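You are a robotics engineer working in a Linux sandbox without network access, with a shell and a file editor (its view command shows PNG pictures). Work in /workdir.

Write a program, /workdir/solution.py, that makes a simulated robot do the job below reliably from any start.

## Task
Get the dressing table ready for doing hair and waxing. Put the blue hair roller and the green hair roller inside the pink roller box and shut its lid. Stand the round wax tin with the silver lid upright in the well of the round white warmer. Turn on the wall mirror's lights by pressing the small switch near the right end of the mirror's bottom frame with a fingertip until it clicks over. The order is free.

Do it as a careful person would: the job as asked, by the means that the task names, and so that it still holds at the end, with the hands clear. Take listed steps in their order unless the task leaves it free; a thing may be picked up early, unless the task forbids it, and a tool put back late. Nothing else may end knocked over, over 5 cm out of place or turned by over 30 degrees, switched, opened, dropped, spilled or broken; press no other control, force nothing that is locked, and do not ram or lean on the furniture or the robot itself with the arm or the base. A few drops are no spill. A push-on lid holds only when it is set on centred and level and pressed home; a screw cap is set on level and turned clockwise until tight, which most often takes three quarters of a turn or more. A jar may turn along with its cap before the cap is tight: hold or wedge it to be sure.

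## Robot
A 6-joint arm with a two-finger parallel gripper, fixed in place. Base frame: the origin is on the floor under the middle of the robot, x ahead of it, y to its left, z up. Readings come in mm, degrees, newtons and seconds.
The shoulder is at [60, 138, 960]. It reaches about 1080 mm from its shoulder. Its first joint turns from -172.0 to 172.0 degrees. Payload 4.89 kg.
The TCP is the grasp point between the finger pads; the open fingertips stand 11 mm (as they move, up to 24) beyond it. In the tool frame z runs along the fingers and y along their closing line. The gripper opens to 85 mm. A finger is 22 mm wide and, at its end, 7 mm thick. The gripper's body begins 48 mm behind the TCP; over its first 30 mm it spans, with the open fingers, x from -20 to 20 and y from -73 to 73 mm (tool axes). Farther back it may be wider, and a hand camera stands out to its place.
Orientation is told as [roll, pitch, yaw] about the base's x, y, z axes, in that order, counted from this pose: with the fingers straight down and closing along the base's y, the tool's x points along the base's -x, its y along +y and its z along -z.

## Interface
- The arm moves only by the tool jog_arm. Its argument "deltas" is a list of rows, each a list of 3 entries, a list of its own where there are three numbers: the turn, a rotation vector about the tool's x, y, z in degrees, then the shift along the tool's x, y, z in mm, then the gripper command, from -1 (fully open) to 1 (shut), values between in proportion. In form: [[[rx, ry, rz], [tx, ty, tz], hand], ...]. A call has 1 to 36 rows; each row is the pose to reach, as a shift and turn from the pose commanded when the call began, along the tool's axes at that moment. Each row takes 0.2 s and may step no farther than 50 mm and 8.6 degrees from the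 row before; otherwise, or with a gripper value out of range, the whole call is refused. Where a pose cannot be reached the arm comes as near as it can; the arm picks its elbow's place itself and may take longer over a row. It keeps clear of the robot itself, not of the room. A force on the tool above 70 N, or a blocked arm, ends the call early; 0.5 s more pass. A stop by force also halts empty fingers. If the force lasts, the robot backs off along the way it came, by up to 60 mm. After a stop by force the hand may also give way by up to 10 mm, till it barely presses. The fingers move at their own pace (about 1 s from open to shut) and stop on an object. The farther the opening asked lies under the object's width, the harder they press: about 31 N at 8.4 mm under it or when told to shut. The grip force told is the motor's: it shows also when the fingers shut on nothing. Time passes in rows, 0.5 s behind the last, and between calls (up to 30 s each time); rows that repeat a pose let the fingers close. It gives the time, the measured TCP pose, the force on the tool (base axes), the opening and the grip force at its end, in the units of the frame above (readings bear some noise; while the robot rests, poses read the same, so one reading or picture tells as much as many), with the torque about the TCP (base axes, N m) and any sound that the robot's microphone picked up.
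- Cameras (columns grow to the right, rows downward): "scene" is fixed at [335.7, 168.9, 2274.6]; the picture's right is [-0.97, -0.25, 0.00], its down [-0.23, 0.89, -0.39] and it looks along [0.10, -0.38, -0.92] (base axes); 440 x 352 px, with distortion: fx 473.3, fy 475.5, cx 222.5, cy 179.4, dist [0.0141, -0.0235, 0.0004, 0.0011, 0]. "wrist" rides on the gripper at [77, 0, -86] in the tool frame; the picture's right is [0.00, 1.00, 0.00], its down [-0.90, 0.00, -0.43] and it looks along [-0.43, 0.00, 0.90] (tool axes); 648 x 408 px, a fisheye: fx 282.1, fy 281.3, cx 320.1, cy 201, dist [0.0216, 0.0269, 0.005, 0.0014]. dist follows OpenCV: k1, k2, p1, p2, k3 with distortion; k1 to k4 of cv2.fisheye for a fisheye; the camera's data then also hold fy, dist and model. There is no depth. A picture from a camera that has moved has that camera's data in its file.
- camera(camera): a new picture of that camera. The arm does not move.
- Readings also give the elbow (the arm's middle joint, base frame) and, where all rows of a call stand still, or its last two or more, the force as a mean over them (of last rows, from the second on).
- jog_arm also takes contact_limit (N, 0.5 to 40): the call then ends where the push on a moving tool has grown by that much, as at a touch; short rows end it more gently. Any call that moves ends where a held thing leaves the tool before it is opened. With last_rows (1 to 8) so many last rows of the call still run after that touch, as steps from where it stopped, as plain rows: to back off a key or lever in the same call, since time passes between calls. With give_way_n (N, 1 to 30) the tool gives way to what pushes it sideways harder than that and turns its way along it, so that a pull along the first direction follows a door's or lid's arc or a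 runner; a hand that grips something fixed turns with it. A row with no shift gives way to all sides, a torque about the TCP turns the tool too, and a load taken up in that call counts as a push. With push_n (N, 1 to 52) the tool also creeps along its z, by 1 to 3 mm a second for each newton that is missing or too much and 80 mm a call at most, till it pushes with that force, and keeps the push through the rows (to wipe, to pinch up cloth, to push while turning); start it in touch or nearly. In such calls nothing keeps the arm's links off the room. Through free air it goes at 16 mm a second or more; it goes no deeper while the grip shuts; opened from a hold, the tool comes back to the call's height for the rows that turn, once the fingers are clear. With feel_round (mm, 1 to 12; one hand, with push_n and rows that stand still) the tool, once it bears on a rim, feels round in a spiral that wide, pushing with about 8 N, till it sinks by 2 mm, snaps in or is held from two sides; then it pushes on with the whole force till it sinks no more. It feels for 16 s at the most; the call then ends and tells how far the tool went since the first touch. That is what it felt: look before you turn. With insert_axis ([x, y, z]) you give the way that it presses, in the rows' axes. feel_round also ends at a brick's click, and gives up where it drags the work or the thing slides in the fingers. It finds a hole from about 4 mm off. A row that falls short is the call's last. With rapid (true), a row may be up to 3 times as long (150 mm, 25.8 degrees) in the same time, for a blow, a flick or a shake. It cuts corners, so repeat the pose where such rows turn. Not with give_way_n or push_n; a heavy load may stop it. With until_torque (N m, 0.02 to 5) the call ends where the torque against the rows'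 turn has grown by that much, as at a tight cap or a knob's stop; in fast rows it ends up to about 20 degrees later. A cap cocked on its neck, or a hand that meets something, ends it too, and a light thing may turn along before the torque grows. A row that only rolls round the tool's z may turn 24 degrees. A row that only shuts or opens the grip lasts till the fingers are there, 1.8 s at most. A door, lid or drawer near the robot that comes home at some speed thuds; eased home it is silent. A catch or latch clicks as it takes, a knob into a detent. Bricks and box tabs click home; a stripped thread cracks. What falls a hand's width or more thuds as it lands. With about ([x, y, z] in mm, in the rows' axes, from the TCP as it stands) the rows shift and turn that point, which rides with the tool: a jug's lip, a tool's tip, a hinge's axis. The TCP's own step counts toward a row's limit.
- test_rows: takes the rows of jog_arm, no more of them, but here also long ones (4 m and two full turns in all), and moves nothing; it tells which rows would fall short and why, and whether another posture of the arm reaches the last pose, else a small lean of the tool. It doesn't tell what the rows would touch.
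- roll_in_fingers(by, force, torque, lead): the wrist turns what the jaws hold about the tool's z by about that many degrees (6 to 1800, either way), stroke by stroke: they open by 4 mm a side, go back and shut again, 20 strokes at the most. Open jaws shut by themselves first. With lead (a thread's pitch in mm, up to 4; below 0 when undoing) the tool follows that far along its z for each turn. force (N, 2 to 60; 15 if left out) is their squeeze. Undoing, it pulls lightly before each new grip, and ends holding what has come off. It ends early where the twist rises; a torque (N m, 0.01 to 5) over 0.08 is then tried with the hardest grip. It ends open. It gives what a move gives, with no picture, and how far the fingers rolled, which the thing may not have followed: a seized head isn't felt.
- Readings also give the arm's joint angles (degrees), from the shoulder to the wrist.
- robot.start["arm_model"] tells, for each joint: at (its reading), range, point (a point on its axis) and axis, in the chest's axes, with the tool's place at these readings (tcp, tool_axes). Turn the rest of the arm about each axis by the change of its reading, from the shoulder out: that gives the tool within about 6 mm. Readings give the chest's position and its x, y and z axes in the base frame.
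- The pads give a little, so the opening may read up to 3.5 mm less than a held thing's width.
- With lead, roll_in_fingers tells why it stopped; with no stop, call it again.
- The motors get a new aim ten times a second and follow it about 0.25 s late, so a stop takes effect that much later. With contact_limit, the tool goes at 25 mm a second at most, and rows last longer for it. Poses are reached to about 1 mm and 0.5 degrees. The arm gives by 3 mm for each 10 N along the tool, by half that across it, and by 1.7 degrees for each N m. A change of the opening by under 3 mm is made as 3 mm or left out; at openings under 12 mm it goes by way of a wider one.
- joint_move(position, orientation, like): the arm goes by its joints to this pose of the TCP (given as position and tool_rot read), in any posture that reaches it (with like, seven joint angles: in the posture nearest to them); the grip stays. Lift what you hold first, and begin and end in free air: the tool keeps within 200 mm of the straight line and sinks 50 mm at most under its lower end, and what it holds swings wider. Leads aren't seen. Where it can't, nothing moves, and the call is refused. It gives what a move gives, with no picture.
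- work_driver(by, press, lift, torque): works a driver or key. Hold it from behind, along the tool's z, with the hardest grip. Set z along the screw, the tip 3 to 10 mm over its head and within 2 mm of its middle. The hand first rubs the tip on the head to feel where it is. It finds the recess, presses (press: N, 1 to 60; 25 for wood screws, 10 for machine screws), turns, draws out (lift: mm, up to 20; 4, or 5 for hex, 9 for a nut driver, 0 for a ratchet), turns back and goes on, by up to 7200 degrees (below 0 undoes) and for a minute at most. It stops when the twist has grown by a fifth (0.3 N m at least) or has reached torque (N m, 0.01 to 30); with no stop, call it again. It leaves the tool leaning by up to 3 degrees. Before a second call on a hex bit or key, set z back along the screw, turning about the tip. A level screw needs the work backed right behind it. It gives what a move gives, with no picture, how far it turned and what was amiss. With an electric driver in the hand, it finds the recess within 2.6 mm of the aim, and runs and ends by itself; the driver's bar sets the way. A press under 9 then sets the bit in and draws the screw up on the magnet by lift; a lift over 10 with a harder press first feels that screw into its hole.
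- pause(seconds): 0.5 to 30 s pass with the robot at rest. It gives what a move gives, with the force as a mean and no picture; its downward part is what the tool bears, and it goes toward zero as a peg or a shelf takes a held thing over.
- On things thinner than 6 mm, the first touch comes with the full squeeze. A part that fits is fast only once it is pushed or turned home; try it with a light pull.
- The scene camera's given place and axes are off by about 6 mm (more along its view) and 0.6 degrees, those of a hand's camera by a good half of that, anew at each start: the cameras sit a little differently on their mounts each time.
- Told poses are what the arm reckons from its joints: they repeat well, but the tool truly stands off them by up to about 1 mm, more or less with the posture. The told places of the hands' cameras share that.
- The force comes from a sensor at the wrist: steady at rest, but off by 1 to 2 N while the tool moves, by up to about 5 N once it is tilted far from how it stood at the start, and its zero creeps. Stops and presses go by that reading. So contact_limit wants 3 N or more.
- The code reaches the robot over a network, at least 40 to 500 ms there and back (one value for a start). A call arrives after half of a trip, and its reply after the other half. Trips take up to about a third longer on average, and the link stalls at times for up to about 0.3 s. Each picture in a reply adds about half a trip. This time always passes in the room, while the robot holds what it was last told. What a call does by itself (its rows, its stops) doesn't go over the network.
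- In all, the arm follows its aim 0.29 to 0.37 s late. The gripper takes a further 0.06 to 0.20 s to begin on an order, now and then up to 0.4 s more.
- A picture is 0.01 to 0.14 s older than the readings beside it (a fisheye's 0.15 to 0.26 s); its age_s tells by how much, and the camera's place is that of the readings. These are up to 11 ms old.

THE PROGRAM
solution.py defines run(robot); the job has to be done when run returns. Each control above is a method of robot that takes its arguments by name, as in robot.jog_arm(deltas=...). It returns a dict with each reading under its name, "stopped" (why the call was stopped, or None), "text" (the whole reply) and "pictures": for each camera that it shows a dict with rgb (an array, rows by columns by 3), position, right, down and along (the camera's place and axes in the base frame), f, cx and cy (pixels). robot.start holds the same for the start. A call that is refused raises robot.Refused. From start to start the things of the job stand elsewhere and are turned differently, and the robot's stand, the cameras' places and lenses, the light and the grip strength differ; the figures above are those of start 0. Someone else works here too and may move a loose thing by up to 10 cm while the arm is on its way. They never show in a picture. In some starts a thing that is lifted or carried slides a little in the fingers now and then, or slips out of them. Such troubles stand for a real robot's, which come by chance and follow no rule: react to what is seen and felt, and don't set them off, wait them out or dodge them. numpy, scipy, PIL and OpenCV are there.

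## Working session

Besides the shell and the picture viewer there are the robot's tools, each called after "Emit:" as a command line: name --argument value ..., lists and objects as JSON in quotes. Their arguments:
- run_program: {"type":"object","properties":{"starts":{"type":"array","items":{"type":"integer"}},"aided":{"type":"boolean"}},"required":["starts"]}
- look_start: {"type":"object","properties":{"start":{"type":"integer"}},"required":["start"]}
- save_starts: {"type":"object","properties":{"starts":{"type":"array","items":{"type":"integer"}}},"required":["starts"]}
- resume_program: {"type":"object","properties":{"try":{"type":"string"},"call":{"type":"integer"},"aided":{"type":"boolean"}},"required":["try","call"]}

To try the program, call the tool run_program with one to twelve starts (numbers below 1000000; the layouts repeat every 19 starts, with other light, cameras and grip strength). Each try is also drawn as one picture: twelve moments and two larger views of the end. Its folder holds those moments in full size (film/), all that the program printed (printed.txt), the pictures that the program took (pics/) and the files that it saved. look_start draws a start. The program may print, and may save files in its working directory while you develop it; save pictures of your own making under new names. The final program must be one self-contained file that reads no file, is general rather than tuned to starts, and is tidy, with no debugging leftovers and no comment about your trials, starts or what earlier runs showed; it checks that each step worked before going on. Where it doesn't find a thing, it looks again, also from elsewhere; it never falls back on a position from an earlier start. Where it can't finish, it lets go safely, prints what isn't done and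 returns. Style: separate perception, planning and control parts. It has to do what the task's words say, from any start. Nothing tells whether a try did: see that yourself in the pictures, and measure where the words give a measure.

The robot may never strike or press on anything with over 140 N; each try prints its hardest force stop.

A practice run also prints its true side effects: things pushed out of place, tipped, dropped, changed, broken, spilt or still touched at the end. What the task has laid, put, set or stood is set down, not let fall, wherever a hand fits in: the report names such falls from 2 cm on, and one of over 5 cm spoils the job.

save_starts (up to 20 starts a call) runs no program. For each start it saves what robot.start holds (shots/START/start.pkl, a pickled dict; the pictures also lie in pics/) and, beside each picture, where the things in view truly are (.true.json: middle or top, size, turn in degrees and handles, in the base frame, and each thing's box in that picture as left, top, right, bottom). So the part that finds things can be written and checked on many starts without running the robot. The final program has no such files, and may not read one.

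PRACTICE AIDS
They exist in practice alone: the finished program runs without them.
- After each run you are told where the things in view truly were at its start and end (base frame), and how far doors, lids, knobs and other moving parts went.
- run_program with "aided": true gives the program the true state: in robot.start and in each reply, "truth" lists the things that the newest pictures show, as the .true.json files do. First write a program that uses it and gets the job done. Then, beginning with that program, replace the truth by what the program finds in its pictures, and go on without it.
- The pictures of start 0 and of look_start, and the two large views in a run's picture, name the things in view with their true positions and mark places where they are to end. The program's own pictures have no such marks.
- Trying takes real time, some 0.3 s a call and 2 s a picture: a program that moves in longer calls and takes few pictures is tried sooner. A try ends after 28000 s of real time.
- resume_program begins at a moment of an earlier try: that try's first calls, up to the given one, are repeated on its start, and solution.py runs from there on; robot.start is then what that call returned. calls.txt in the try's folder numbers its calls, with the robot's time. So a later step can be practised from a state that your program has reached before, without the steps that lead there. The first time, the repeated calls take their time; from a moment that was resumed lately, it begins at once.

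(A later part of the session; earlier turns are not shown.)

View /workdir/v/scene_0.png

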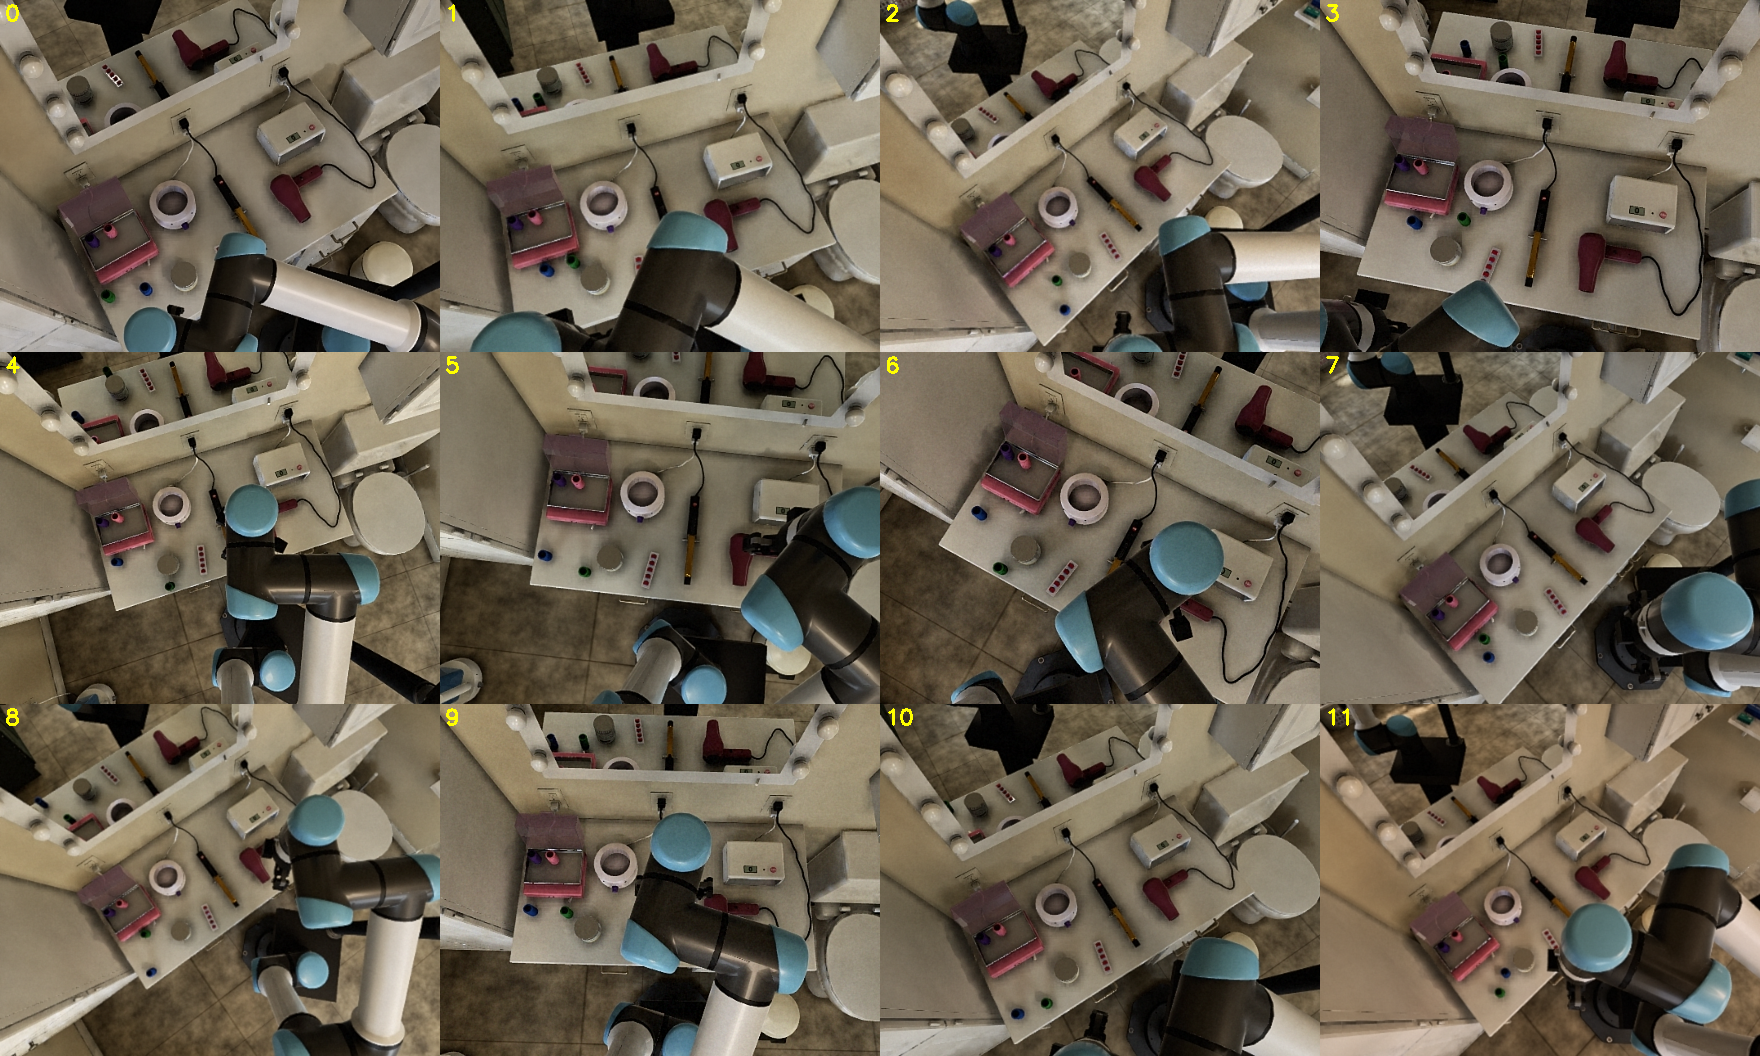

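View /workdir/v/wrist_0.png

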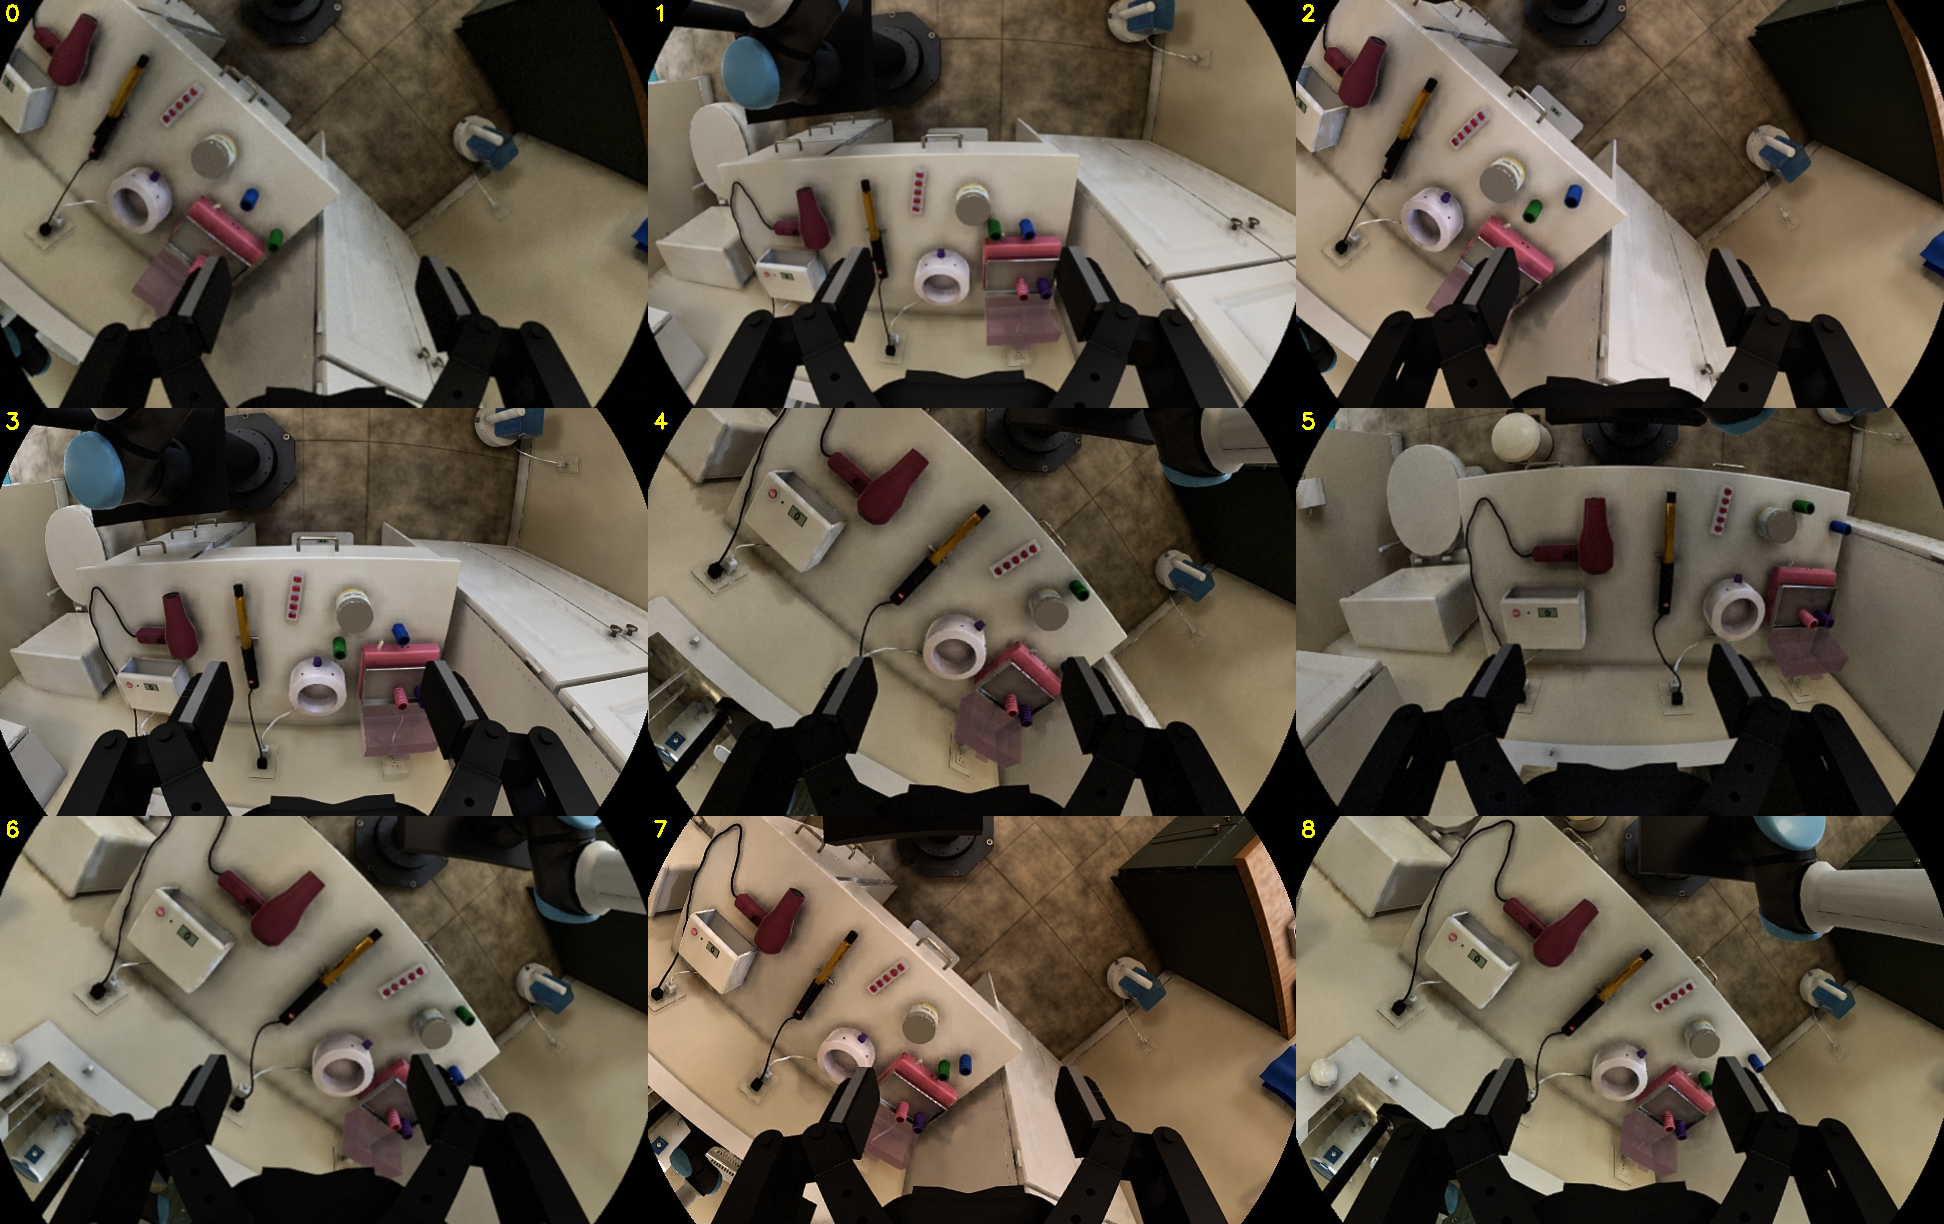

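View /workdir/v/scene_12.png

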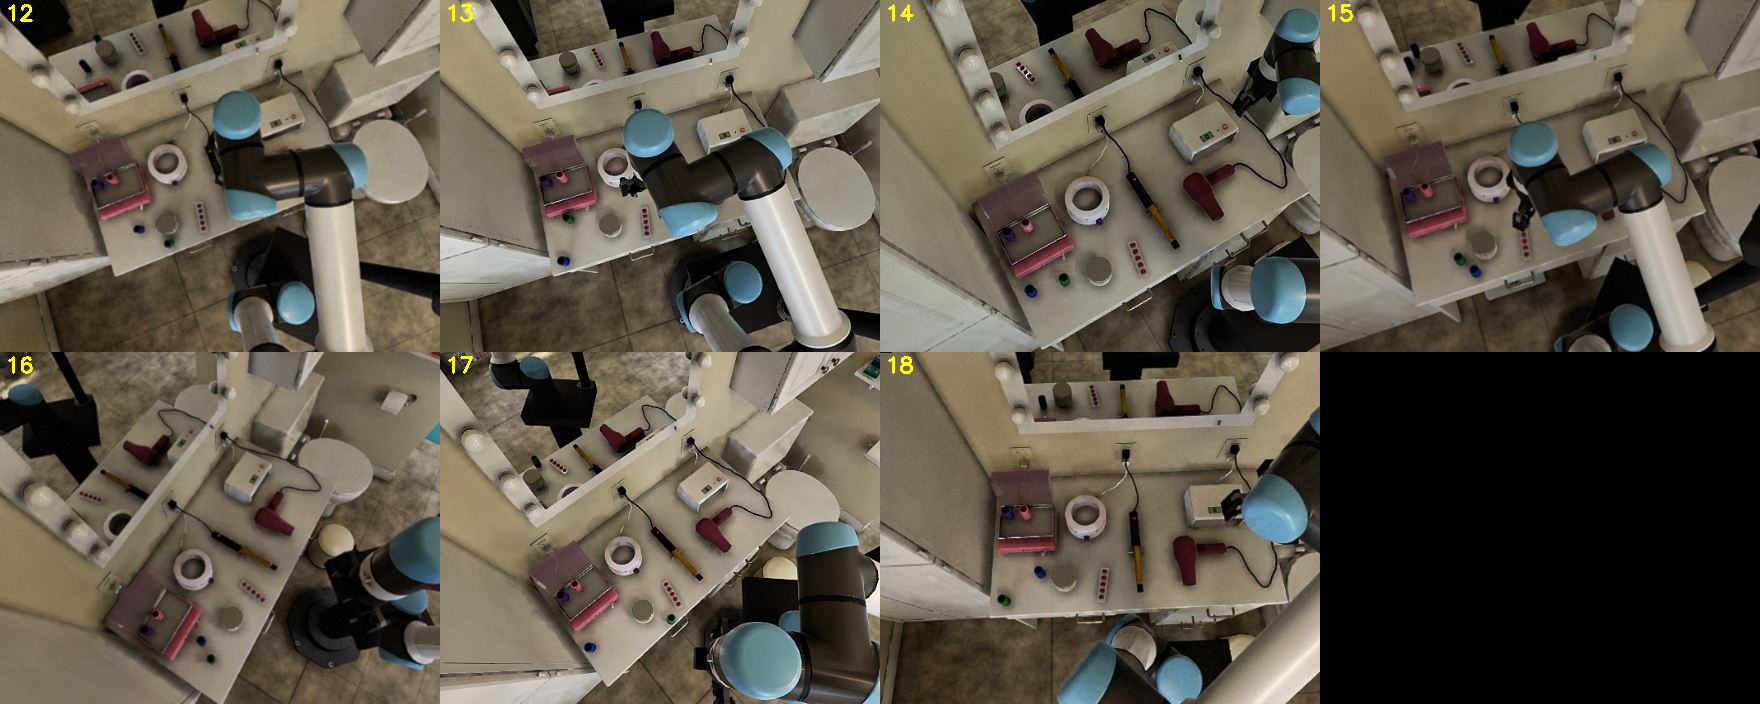

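```bash
cd /workdir; python3 -c "
import pickle,cv2,numpy as np
d=pickle.load(open('shots/3/start.pkl','rb'))
im=d['pictures']['scene']['rgb'][:,:,::-1]
cv2.imwrite('v/a.png',cv2.resize(im,None,fx=3,fy=3,interpolation=cv2.INTER_CUBIC))
"
```

```text
(no output)
```

View /workdir/v/a.png

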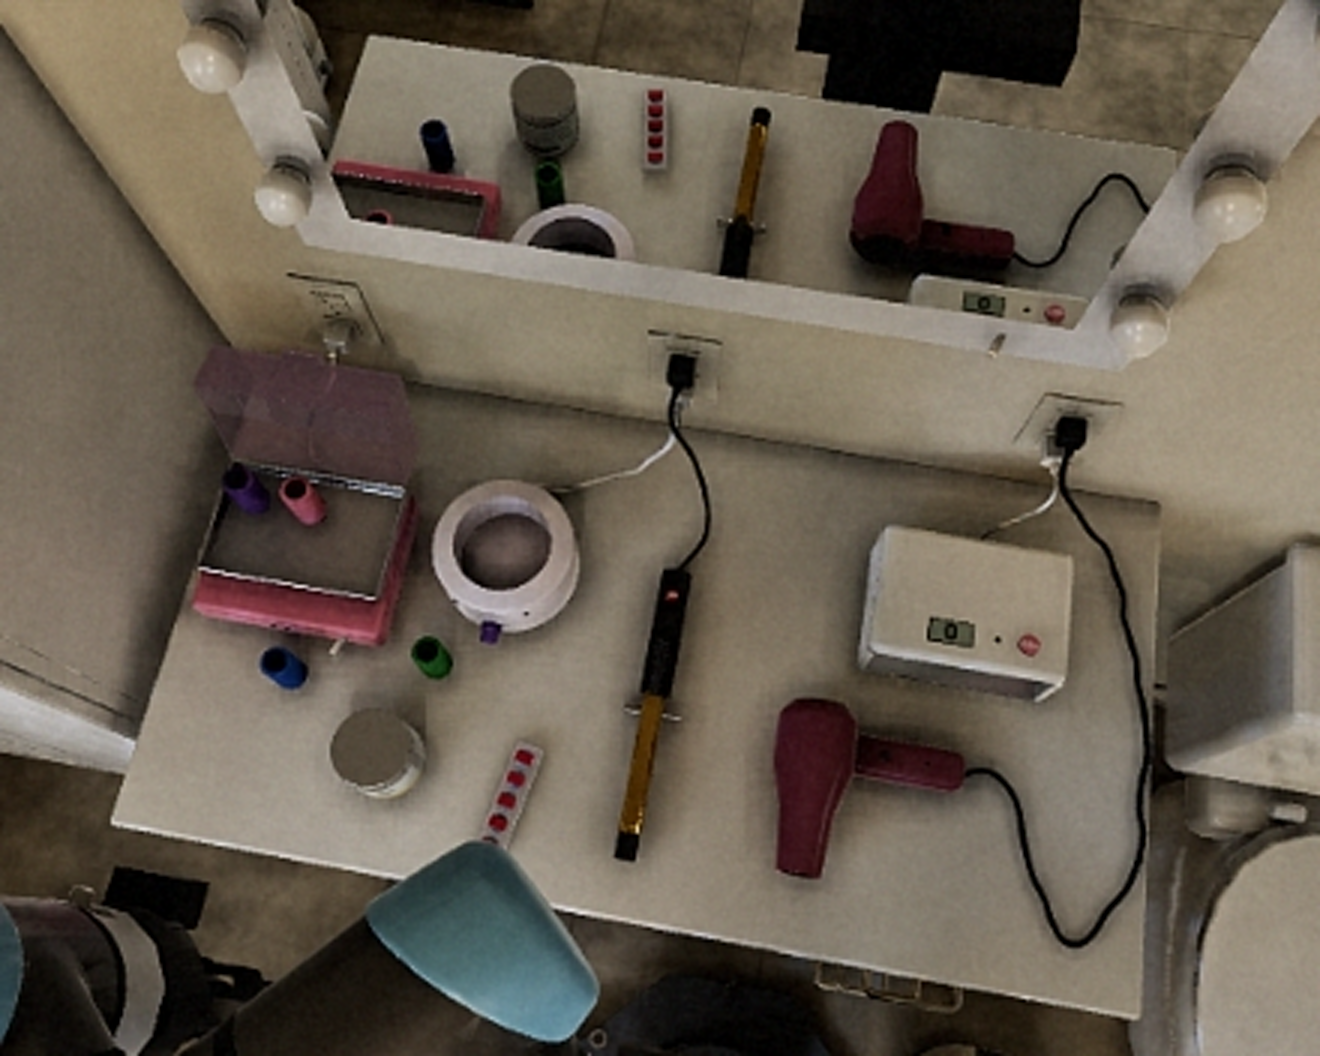

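```bash
cd /workdir; cat > dev.py <<'E'
import pickle,json,numpy as np,cv2
def load(s):
    d=pickle.load(open(f'shots/{s}/start.pkl','rb'))
    th=json.load(open(f'shots/{s}/pics/000_scene.true.json'))['things']
    b=[t for t in th if t['name']=='roller box'][0]
    a=np.radians(b['yaw']+90)
    R=np.array([[np.cos(a),-np.sin(a),0],[np.sin(a),np.cos(a),0],[0,0,1]])
    o=np.array([b['top'][0],b['top'][1],0.])
    return d,th,R,o
def proj(p,P):
    P=np.asarray(P,float)
    M=np.array([p['right'],p['down'],p['along']])
    q=(P-np.array(p['position']))@M.T
    k=p['dist']
    if p['model']=='fisheye':
        r=np.hypot(q[...,0],q[...,1])+1e-9; t=np.arctan2(r,q[...,2])
        td=t*(1+k[0]*t**2+k[1]*t**4+k[2]*t**6+k[3]*t**8)
        x=q[...,0]/r*td; y=q[...,1]/r*td
    else:
        a=q[...,0]/q[...,2]; b=q[...,1]/q[...,2]; r2=a*a+b*b
        g=1+k[0]*r2+k[1]*r2**2+k[4]*r2**3
        x=a*g+2*k[2]*a*b+k[3]*(r2+2*a*a); y=b*g+k[2]*(r2+2*b*b)+2*k[3]*a*b
    return np.stack([p['f']*x+p['cx'],p['fy']*y+p['cy']],-1)
def ray(p,uv):
    uv=np.asarray(uv,float).reshape(-1,1,2)
    K=np.array([[p['f'],0,p['cx']],[0,p['fy'],p['cy']],[0,0,1]])
    if p['model']=='fisheye': n=cv2.fisheye.undistortPoints(uv,K,np.array(p['dist'],float))
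    else: n=cv2.undistortPoints(uv,K,np.array(p['dist'],float))
    n=n.reshape(-1,2); d=np.c_[n,np.ones(len(n))]@np.array([p['right'],p['down'],p['along']])
    return d/np.linalg.norm(d,axis=1,keepdims=True)
def tri(obs):
    A=np.zeros((3,3));b=np.zeros(3)
    for c,d in obs:
        M=np.eye(3)-np.outer(d,d);A+=M;b+=M@c
    x=np.linalg.solve(A,b)
    return x,[round(float(np.linalg.norm(np.cross(x-c,d))),1) for c,d in obs]
def ortho(p,R,o,z,ur,vr,res=1.):
    u,v=np.meshgrid(np.arange(ur[1],ur[0],-res),np.arange(vr[1],vr[0],-res),indexing='ij')
    P=np.stack([u,v,np.full_like(u,z,dtype=float)],-1)@R.T+o
    m=proj(p,P).astype(np.float32)
    return cv2.remap(np.ascontiguousarray(p['rgb'][:,:,::-1]),m[...,0],m[...,1],cv2.INTER_CUBIC)
def pic(path):
    p=json.load(open(path.replace('.png','.json')))
    for k in ('position','right','down','along','dist'): p[k]=np.array(p[k],float)
    p['rgb']=cv2.imread(path)[:,:,::-1].copy()
    return p
E
python3 -c "
from dev import *
def T(s,cam,uv):
    d,th,R,o=load(s);p=d['pictures'][cam]
    return R.T@(p['position']-o),R.T@ray(p,uv)[0]
def onz(s,cam,uv,z):
    c,d=T(s,cam,uv);return (c+d*(z-c[2])/d[2]).round()
def onu(s,cam,uv,u):
    c,d=T(s,cam,uv);return (c+d*(u-c[0])/d[0]).round()
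for uv in [(112,825),(1140,1015),(1158,503),(420,385),(135,745),(160,680)]: print('table',onz(3,'scene',np.array(uv)/3,780))
print('bulb L1',tri([T(3,'scene',(282/3,195/3)),T(0,'scene',(73,134)),T(14,'scene',(997-880,133)),T(7,'scene',(1413-1320,524-352))]))
print('bulb L2',tri([T(3,'scene',(210/3,57/3)),T(0,'scene',(55,104)),T(14,'scene',(985-880,102)),T(7,'scene',(1382-1320,496-352))]))
print('bulb R1',tri([T(3,'scene',(1140/3,328/3)),T(0,'scene',(291,32)),T(14,'scene',(1210-880,31))]))
for uv in [(300,245),(1120,370),(350,222),(1075,330)]: print('frame',onu(3,'scene',np.array(uv)/3,180))
for s in range(19):
    d,th,R,o=load(s); print(s,'base in table frame',(R.T@(np.array([60,0,0])-o)).round(), 'tcp',(R.T@(np.array(d['position'])-o)).round(), [(R.T@(np.array(t['centre'])-o))[:2].round().tolist() for t in th if t['name']=='hair roller'])
print('cab',onz(1,'wrist',(1017-648,119),0),onz(1,'wrist',(1150-648,140),0),onz(3,'wrist',(382,524-408),0))
"

```

```text
table [-322.  120.  780.]
table [-319. -898.  780.]
table [ 206. -896.  780.]
table [205. -65. 780.]
table [-241.  123.  780.]
table [-172.  119.  780.]
bulb L1 (array([ 158.16117987,  -56.27399702, 1211.24749704]), [8.9, 16.0, 6.9, 14.0])
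bulb L2 (array([ 160.77292583,  -52.66732729, 1354.45324936]), [7.6, 11.7, 2.7, 6.7])
bulb R1 (array([ 164.17702527, -722.42452451, 1197.58834096]), [8.4, 6.2, 3.7])
frame [ 180.  -25. 1086.]
frame [ 180. -745. 1089.]
frame [ 180.  -84. 1136.]
frame [ 180. -690. 1140.]
0 base in table frame [-594. -397.    0.] tcp [-409.  -24. 1267.] [[-178.0, -11.0], [-140.0, 96.0]]
1 base in table frame [-527. -490.    0.] tcp [-412. -144. 1314.] [[-134.0, 5.0], [-133.0, -76.0]]
2 base in table frame [-594. -448.    0.] tcp [-460.  -50. 1254.] [[-281.0, 3.0], [-191.0, -37.0]]
3 base in table frame [-527. -540.    0.] tcp [-400. -200. 1290.] [[-140.0, -12.0], [-104.0, -157.0]]
4 base in table frame [-644. -398.    0.] tcp [-215. -390. 1295.] [[-135.0, 62.0], [-288.0, -111.0]]
5 base in table frame [-527. -440.    0.] tcp [-204. -505. 1339.] [[-220.0, 82.0], [-258.0, -53.0]]
6 base in table frame [-644. -398.    0.] tcp [-176. -475. 1287.] [[-175.0, 53.0], [-288.0, -91.0]]
7 base in table frame [-594. -498.    0.] tcp [-436. -208. 1324.] [[-191.0, 34.0], [-139.0, 6.0]]
8 base in table frame [-594. -448.    0.] tcp [-248. -483. 1340.] [[-272.0, 64.0], [-129.0, -1.0]]
9 base in table frame [-527. -440.    0.] tcp [-202. -390. 1287.] [[-148.0, 68.0], [-152.0, -53.0]]
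10 base in table frame [-594. -397.    0.] tcp [-439. -106. 1349.] [[-243.0, 72.0], [-263.0, -23.0]]
11 base in table frame [-594. -397.    0.] tcp [-372. -155. 1326.] [[-192.0, -49.0], [-231.0, 9.0]]
12 base in table frame [-594. -448.    0.] tcp [-170. -400. 1274.] [[-185.0, -23.0], [-278.0, -112.0]]
13 base in table frame [-527. -490.    0.] tcp [-247. -302. 1279.] [[-280.0, 69.0], [-132.0, 20.0]]
14 base in table frame [-527. -540.    0.] tcp [-121. -628. 1260.] [[-155.0, 80.0], [-175.0, -25.0]]
15 base in table frame [-594. -448.    0.] tcp [-313. -276. 1348.] [[-277.0, -81.0], [-223.0, -42.0]]
16 base in table frame [-644. -448.    0.] tcp [-406. -222. 1339.] [[-151.0, -9.0], [-213.0, 23.0]]
17 base in table frame [-594. -448.    0.] tcp [-453. -148. 1332.] [[-177.0, 93.0], [-296.0, -192.0]]
18 base in table frame [-527. -440.    0.] tcp [-216. -556. 1328.] [[-180.0, -46.0], [-269.0, 71.0]]
cab [-276.   96.    0.] [-208.  891.   -0.] [-285.  101.    0.]
```

```bash
cd /workdir; cat > lib0.py <<'E'
import numpy as np, json, pickle
from scipy.spatial.transform import Rotation as Rot
R0=np.diag([-1.,1.,-1.])
def rz(a): return Rot.from_euler('z',a,degrees=True).as_matrix()
def ry(a): return Rot.from_euler('y',a,degrees=True).as_matrix()
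def rx(a): return Rot.from_euler('x',a,degrees=True).as_matrix()
class Arm:
    def __init__(s,robot):
        s.r=robot; s.take(robot.start); s.hand=-1.
        th=robot.start.get('truth')
    def take(s,x):
        s.last=x; s.p=np.array(x['position'],float)
        s.R=Rot.from_euler('xyz',x['tool_rot'],degrees=True).as_matrix()@R0
    def rows(s,poses,step=40,turn=7,hand=None):
        rows=[]; p0,Ra=s.p,s.R
        for p,R in poses:
            rv=Rot.from_matrix(Ra.T@R).as_rotvec()
            n=max(1,int(np.ceil(max(np.linalg.norm(p-p0)/step,np.degrees(np.linalg.norm(rv))/turn))))
            for i in range(1,n+1):
                rows.append((p0+(p-p0)*i/n,Ra@Rot.from_rotvec(rv*i/n).as_matrix()))
            p0,Ra=p,R
        return rows
    def go(s,poses,step=40,turn=7,hand=None,hold=0,show=True,**k):
        if hand is not None: s.hand=hand
        rows=s.rows(poses,step,turn); rows+=[rows[-1]]*hold
        for i in range(0,len(rows),36):
            d=[[Rot.from_matrix(s.R.T@R).as_rotvec(degrees=True).tolist(),(s.R.T@(p-s.p)).tolist(),s.hand] for p,R in rows[i:i+36]]
            x=s.r.jog_arm(deltas=d,**k); s.take(x)
            if x['stopped']: print('STOP',x['text']); break
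        if show: print('at',x['position'],x['tool_rot'],'err',(s.p-rows[-1][0]).round(1),'F',x['ft_force'],'w',x['grip_width'],x['grip_force'],list(x['pictures']) if x.get('pictures') else '', x.get('sound',''))
        return x
class Frame:
    def __init__(s,o,a): s.o=np.array([o[0],o[1],0.]); s.a=a; s.R=rz(a)
    def P(s,u,v,z): return s.o+s.R@np.array([u,v,z],float)
    def T(s,yaw=0,pitch=0,roll=0): return s.R@rz(yaw)@ry(pitch)@rx(roll)@R0
    def pose(s,u,v,z,yaw=0,pitch=0,roll=0): return s.P(u,v,z),s.T(yaw,pitch,roll)
def truth_frame(robot):
    b=[t for t in robot.start['truth'] if t['name']=='roller box'][0]
    return Frame(b['top'],b['yaw']+90)
E
cat > solution.py <<'E'
import sys; sys.path.insert(0,'/workdir')
E
cat lib0.py > solution.py; cat >> solution.py <<'E'
def run(robot):
    print(robot.start['truth'])
    F=truth_frame(robot); A=Arm(robot)
    def look(*a,**k):
        x=A.go([F.pose(*a,**k)]); 
        y=robot.camera(camera='wrist'); print(a,k,y['text'][:400] if a[2]==1150 else '')
    look(-200,-150,1150)
    look(-150,-80,1000)
    look(-30,-30,1010)
    look(-100,-30,930,pitch=-20)
    look(-10,-210,960)
    look(-90,-210,920,pitch=-20)
    look(-207,-130,920)
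    look(-207,-130,920,yaw=-90)
    look(-150,-150,1000,yaw=-90)
    look(-40,-180,950,yaw=90,pitch=-30)
    robot.camera(camera='scene')
    look(-100,-400,1100,pitch=-45)
    look(0,-620,1100,pitch=-60)
    look(100,-620,1100,pitch=-60)
    robot.camera(camera='scene')
    print(A.last['text'])
E
```

```text
(no output)
```

Emit:
run_program --starts '[1]' --aided true

```text
start 1: the program ran to its end; ended at 34 s after 28 calls; force stops 0; side effects: none; picture: runs/003_start1/film.png
truly, at the start (base frame, mm): hair roller middle [453.0, 495.0, 811.0], turned -142.0 degrees; roller box top [587.0, 490.0, 827.0], turned -90.0 degrees; hair roller middle [454.0, 414.0, 811.0], turned -103.0 degrees; roller box lid middle [695.0, 490.0, 903.0], turned to 100.0 degrees (shut 0.0, open 100.0); honey wax tin middle [380.0, 360.0, 816.0], turned -90.0 degrees; wax warmer well top [600.0, 280.0, 815.0], turned -90.0 degrees; mirror light switch middle [762.0, -137.0, 1110.0], turned to -0.0 degrees (shut 0.0, open 40.0)
truly, at the end (base frame, mm): hair roller middle [453.0, 495.0, 811.0], turned -142.0 degrees; roller box top [587.0, 490.0, 827.0], turned -90.0 degrees; hair roller middle [454.0, 414.0, 811.0], turned -103.0 degrees; roller box lid middle [695.0, 490.0, 903.0], turned to 100.0 degrees (shut 0.0, open 100.0); honey wax tin middle [380.0, 360.0, 816.0], turned -90.0 degrees; wax warmer well top [600.0, 280.0, 815.0], turned -90.0 degrees; mirror light switch middle [762.0, -137.0, 1110.0], turned to -0.0 degrees (shut 0.0, open 40.0); hair dryer plug middle [779.0, -250.0, 942.0], turned -90.0 degrees; nail lamp plug middle [779.0, -250.0, 897.0], turned -90.0 degrees; nail lamp middle [621.0, -190.0, 825.0], turned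 -90.0 degrees; nail lamp cord middle [719.0, -223.0, 839.0]; curling iron plug middle [779.0, 130.0, 942.0], turned -90.0 degrees; curling iron cord middle [700.0, 104.0, 854.0]; wax warmer plug middle [779.0, 130.0, 897.0], turned -90.0 degrees; hair dryer middle [420.0, -115.0, 820.0], turned -90.0 degrees; hair dryer cord middle [542.0, -327.0, 807.0]
truly, parts that move: roller box lid turns from 0 (shut) to 100 (open) degrees: 100 at the start, 100 to 100 on the way, 100 at the end; mirror light switch turns from 0 (shut) to 40 (open) degrees: -0 at the start, -0 to -0 on the way, -0 at the end; wax warmer dial turns from 0 (shut) to 180 (open) degrees: 0 at the start, 0 to 0 on the way, 0 at the end; curling clamp turns from 0 (shut) to 18 (open) degrees: -0 at the start, -0 to -0 on the way, -0 at the end; roller box switch turns from 0 (shut) to 40 (open) degrees: 0 at the start, 0 to 0 on the way, 0 at the end; curling iron key slides from 0 (shut) to 3 (open) mm: -0 at the start, -0 to -0 on the way, -0 at the end; wide dresser drawer slides from 0 (shut) to 336 (open) mm: 0 at the start, 0 to 0 on the way, 0 at the end; hair dryer switch turns from 0 (shut) to 40 (open) degrees: -0 at the start, -0 to -0 on the way, -0 at the end
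tre': [380.0, 360.0, 816.0], 'size': [76.0, 76.0, 72.0], 'yaw': -90.0, 'tilt': 0, 'foot_top_z': [780.0, 852.0]}, {'name': 'wax warmer well', 'top': [600.0, 280.0, 815.0], 'size': [90.0, 90.0], 'yaw': -90.0}, {'name': 'mirror light switch', 'centre': [762.0, -137.0, 1110.0], 'handles': [[756.0, -135.0, 1110.0]], 'moves': 'turns', 'axis': [0.0, 0.0, 1.0], 'pivot': [770.0, -140.0, 1110.0], 'now': -0.0, 'shut_open': [0.0, 40.0]}]
at [387.5, 340.1, 1150.4] [0.0, 0.2, 0.0] err [0.5 0.1 0.4] F [-0.5, -0.1, -0.3] w 85.3 0.1  
(-200, -150, 1150) {} taken
at [436.9, 410.1, 1000.1] [-0.2, 0.1, 0.0] err [-0.1  0.1  0.1] F [0.1, -0.1, 0.0] w 85.3 0.1  
(-150, -80, 1000) {} 
at [557.1, 460.2, 1010.2] [0.0, -0.4, 0.0] err [0.1 0.2 0.2] F [-0.1, -0.3, -0.5] w 85.3 0.0  
(-30, -30, 1010) {} 
at [487.5, 460.1, 930.9] [0.4, -20.0, 0.0] err [0.5 0.1 0.9] F [0.2, -0.3, -0.2] w 85.3 0.2  
(-100, -30, 930) {'pitch': -20} 
at [576.1, 279.6, 960.2] [-0.1, 0.1, 0.1] err [-0.9 -0.4  0.2] F [0.4, -0.2, -0.5] w 85.3 0.0  
(-10, -210, 960) {} 
at [497.6, 280.2, 920.1] [0.2, -20.1, -0.3] err [0.6 0.2 0.1] F [0.6, 0.3, -0.1] w 85.3 0.1  
(-90, -210, 920) {'pitch': -20} 
at [378.8, 360.1, 919.7] [-0.2, -0.2, -0.2] err [-1.2  0.1 -0.3] F [0.5, -0.4, -0.9] w 85.3 0.0  
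(-207, -130, 920) {} 
at [380.2, 359.9, 919.8] [-0.2, -0.1, -89.8] err [ 0.2 -0.1 -0.2] F [-0.4, -0.8, 0.0] w 85.3 0.1  
(-207, -130, 920) {'yaw': -90} 
at [437.8, 340.3, 999.9] [-0.2, 0.0, -89.7] err [ 0.8  0.3 -0.1] F [0.0, -1.1, -1.1] w 85.3 0.1  
(-150, -150, 1000) {'yaw': -90} 
at [546.8, 309.2, 950.7] [-0.1, -30.0, 89.8] err [-0.2 -0.8  0.7] F [-1.0, 0.1, -0.1] w 85.3 0.2  
(-40, -180, 950) {'yaw': 90, 'pitch': -30} 
at [486.7, 89.9, 1099.5] [0.5, -45.1, -0.3] err [-0.3 -0.1 -0.5] F [0.3, 0.7, -0.5] w 85.3 0.1  
(-100, -400, 1100) {'pitch': -45} 
at [586.5, -130.4, 1101.6] [-0.3, -59.9, 0.3] err [-0.5 -0.4  1.6] F [-0.3, 2.2, -2.0] w 85.3 0.1  
(0, -620, 1100) {'pitch': -60} 
at [687.2, -130.2, 1099.7] [-0.3, -59.8, 0.1] err [ 0.2 -0.2 -0.3] F [0.0, 0.6, -1.5] w 85.3 0.0  
(100, -620, 1100) {'pitch': -60} 
clock: 33.8
position: [687.2, -130.2, 1099.7]
tool_rot: [-0.3, -59.8, 0.1]
ft_force: [0.0, 0.6, -1.5]
wrist_torque: [0.01, -0.25, 0.0]
grip_width: 85.3
grip_force: 0.0
joint angles: [-35.0, 6.8, 0.0, 121.3, 182.7, 60.4, -19.5]
elbow: [105.0, -22.9, 1382.0]
joints allow a turn about the tool's z of: [190.0, -150.0]
chest position: [0.1, 0.0, 960.1]
chest axes: [[1.0, 0.0, -0.0001], [0.0, 1.0, 0.0], [0.0001, 0.0, 1.0]]
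```

```bash
cd /workdir; ls runs/003_start1 runs/003_start1/pics; cat > mont.py <<'E'
import sys,cv2,numpy as np,glob
# mont.py out cols scale files...
out,cols,sc=sys.argv[1],int(sys.argv[2]),float(sys.argv[3])
ims=[]
for f in sys.argv[4:]:
    im=cv2.imread(f); im=cv2.resize(im,None,fx=sc,fy=sc,interpolation=cv2.INTER_CUBIC if sc>1 else cv2.INTER_AREA)
    cv2.putText(im,f.split('/')[-1][:-4],(5,16),0,0.5,(0,255,255),1); ims.append(im)
H=max(i.shape[0] for i in ims);W=max(i.shape[1] for i in ims)
ims=[cv2.copyMakeBorder(i,0,H-i.shape[0],0,W-i.shape[1],0) for i in ims]
while len(ims)%cols: ims.append(np.zeros_like(ims[0]))
cv2.imwrite(out,np.vstack([np.hstack(ims[i:i+cols]) for i in range(0,len(ims),cols)]))
E
python3 mont.py v/a.png 3 1 $(ls runs/003_start1/pics/*wrist.png | tail -n +2 | head -12)
```

```text
runs/003_start1:
calls.txt
film
film.png
pics
printed.txt
solution.py

runs/003_start1/pics:
000_scene.json
000_scene.png
000_wrist.json
000_wrist.png
002_wrist.json
002_wrist.png
004_wrist.json
004_wrist.png
007_wrist.json
007_wrist.png
009_wrist.json
009_wrist.png
011_wrist.json
011_wrist.png
014_wrist.json
014_wrist.png
016_wrist.json
016_wrist.png
019_wrist.json
019_wrist.png
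021_wrist.json
021_wrist.png
024_wrist.json
024_wrist.png
025_scene.json
025_scene.png
027_wrist.json
027_wrist.png
030_wrist.json
030_wrist.png
032_wrist.json
032_wrist.png
033_scene.json
033_scene.png
```

View /workdir/v/a.png

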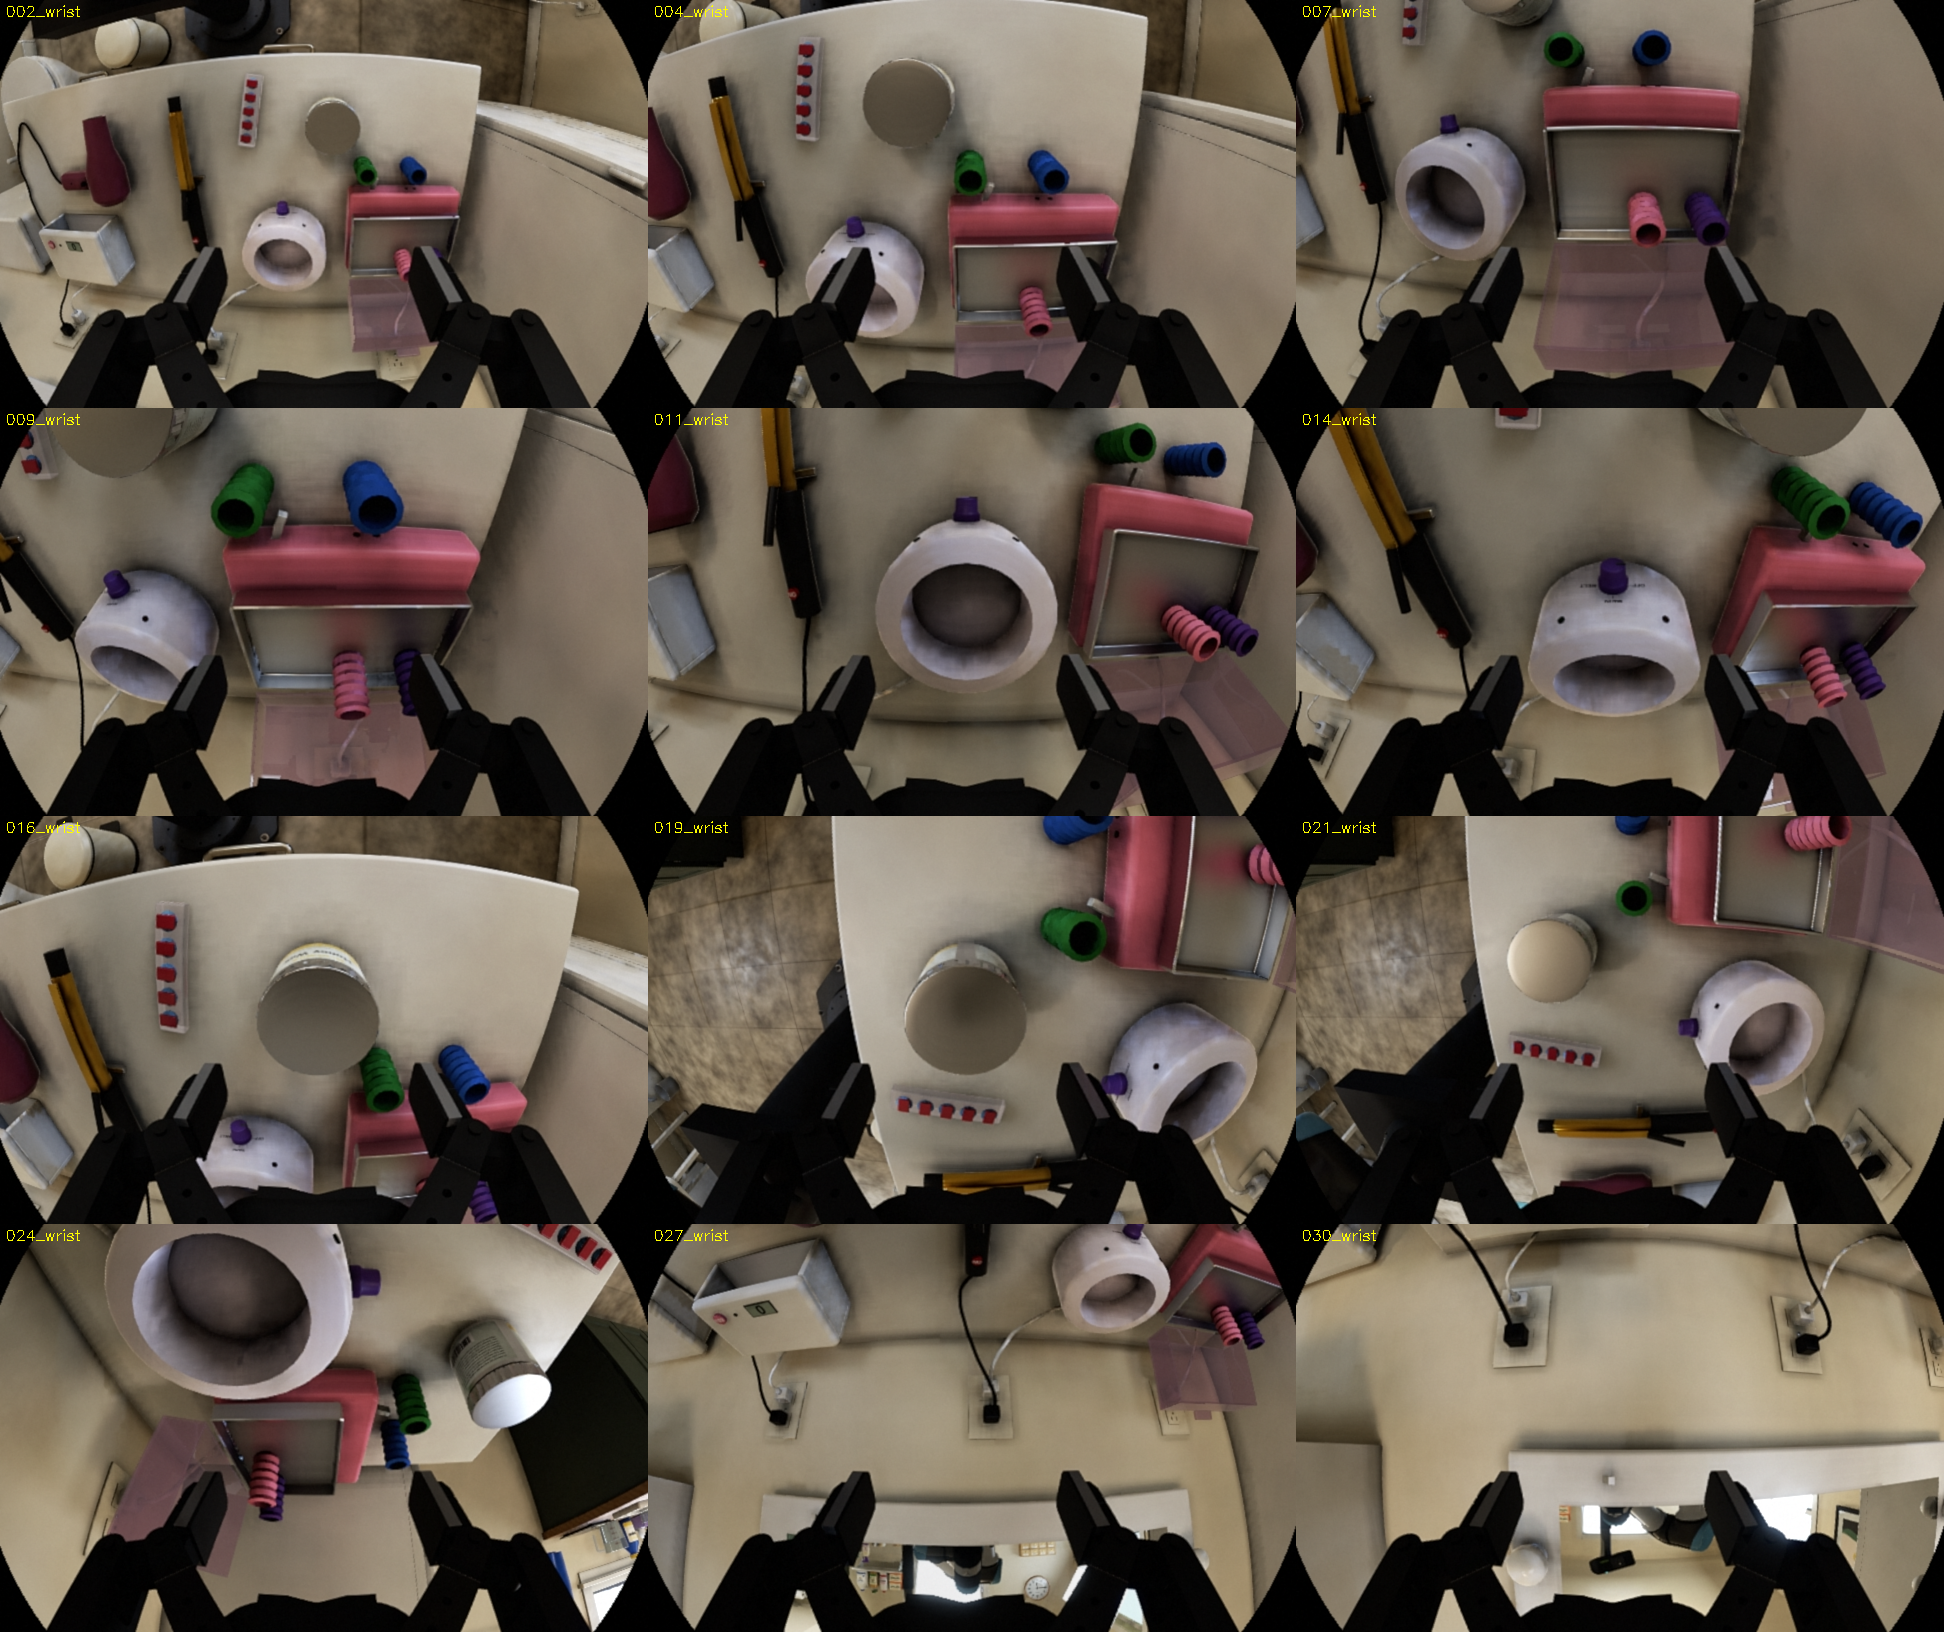

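```bash
cd /workdir; python3 -c "
import cv2,numpy as np
d='runs/003_start1/pics/'
def c(n,x,y,w,h,s): return cv2.resize(cv2.imread(d+n+'.png')[y:y+h,x:x+w],None,fx=s,fy=s,interpolation=cv2.INTER_CUBIC)
a=c('027_wrist',480,90,160,120,4); b=c('030_wrist',240,190,160,120,4); e=c('032_wrist',160,100,320,240,2); f=c('024_wrist',70,140,320,240,2)
cv2.imwrite('v/a.png',np.vstack([np.hstack([a,b]),np.hstack([e,f])]))
"
```

```text
(no output)
```

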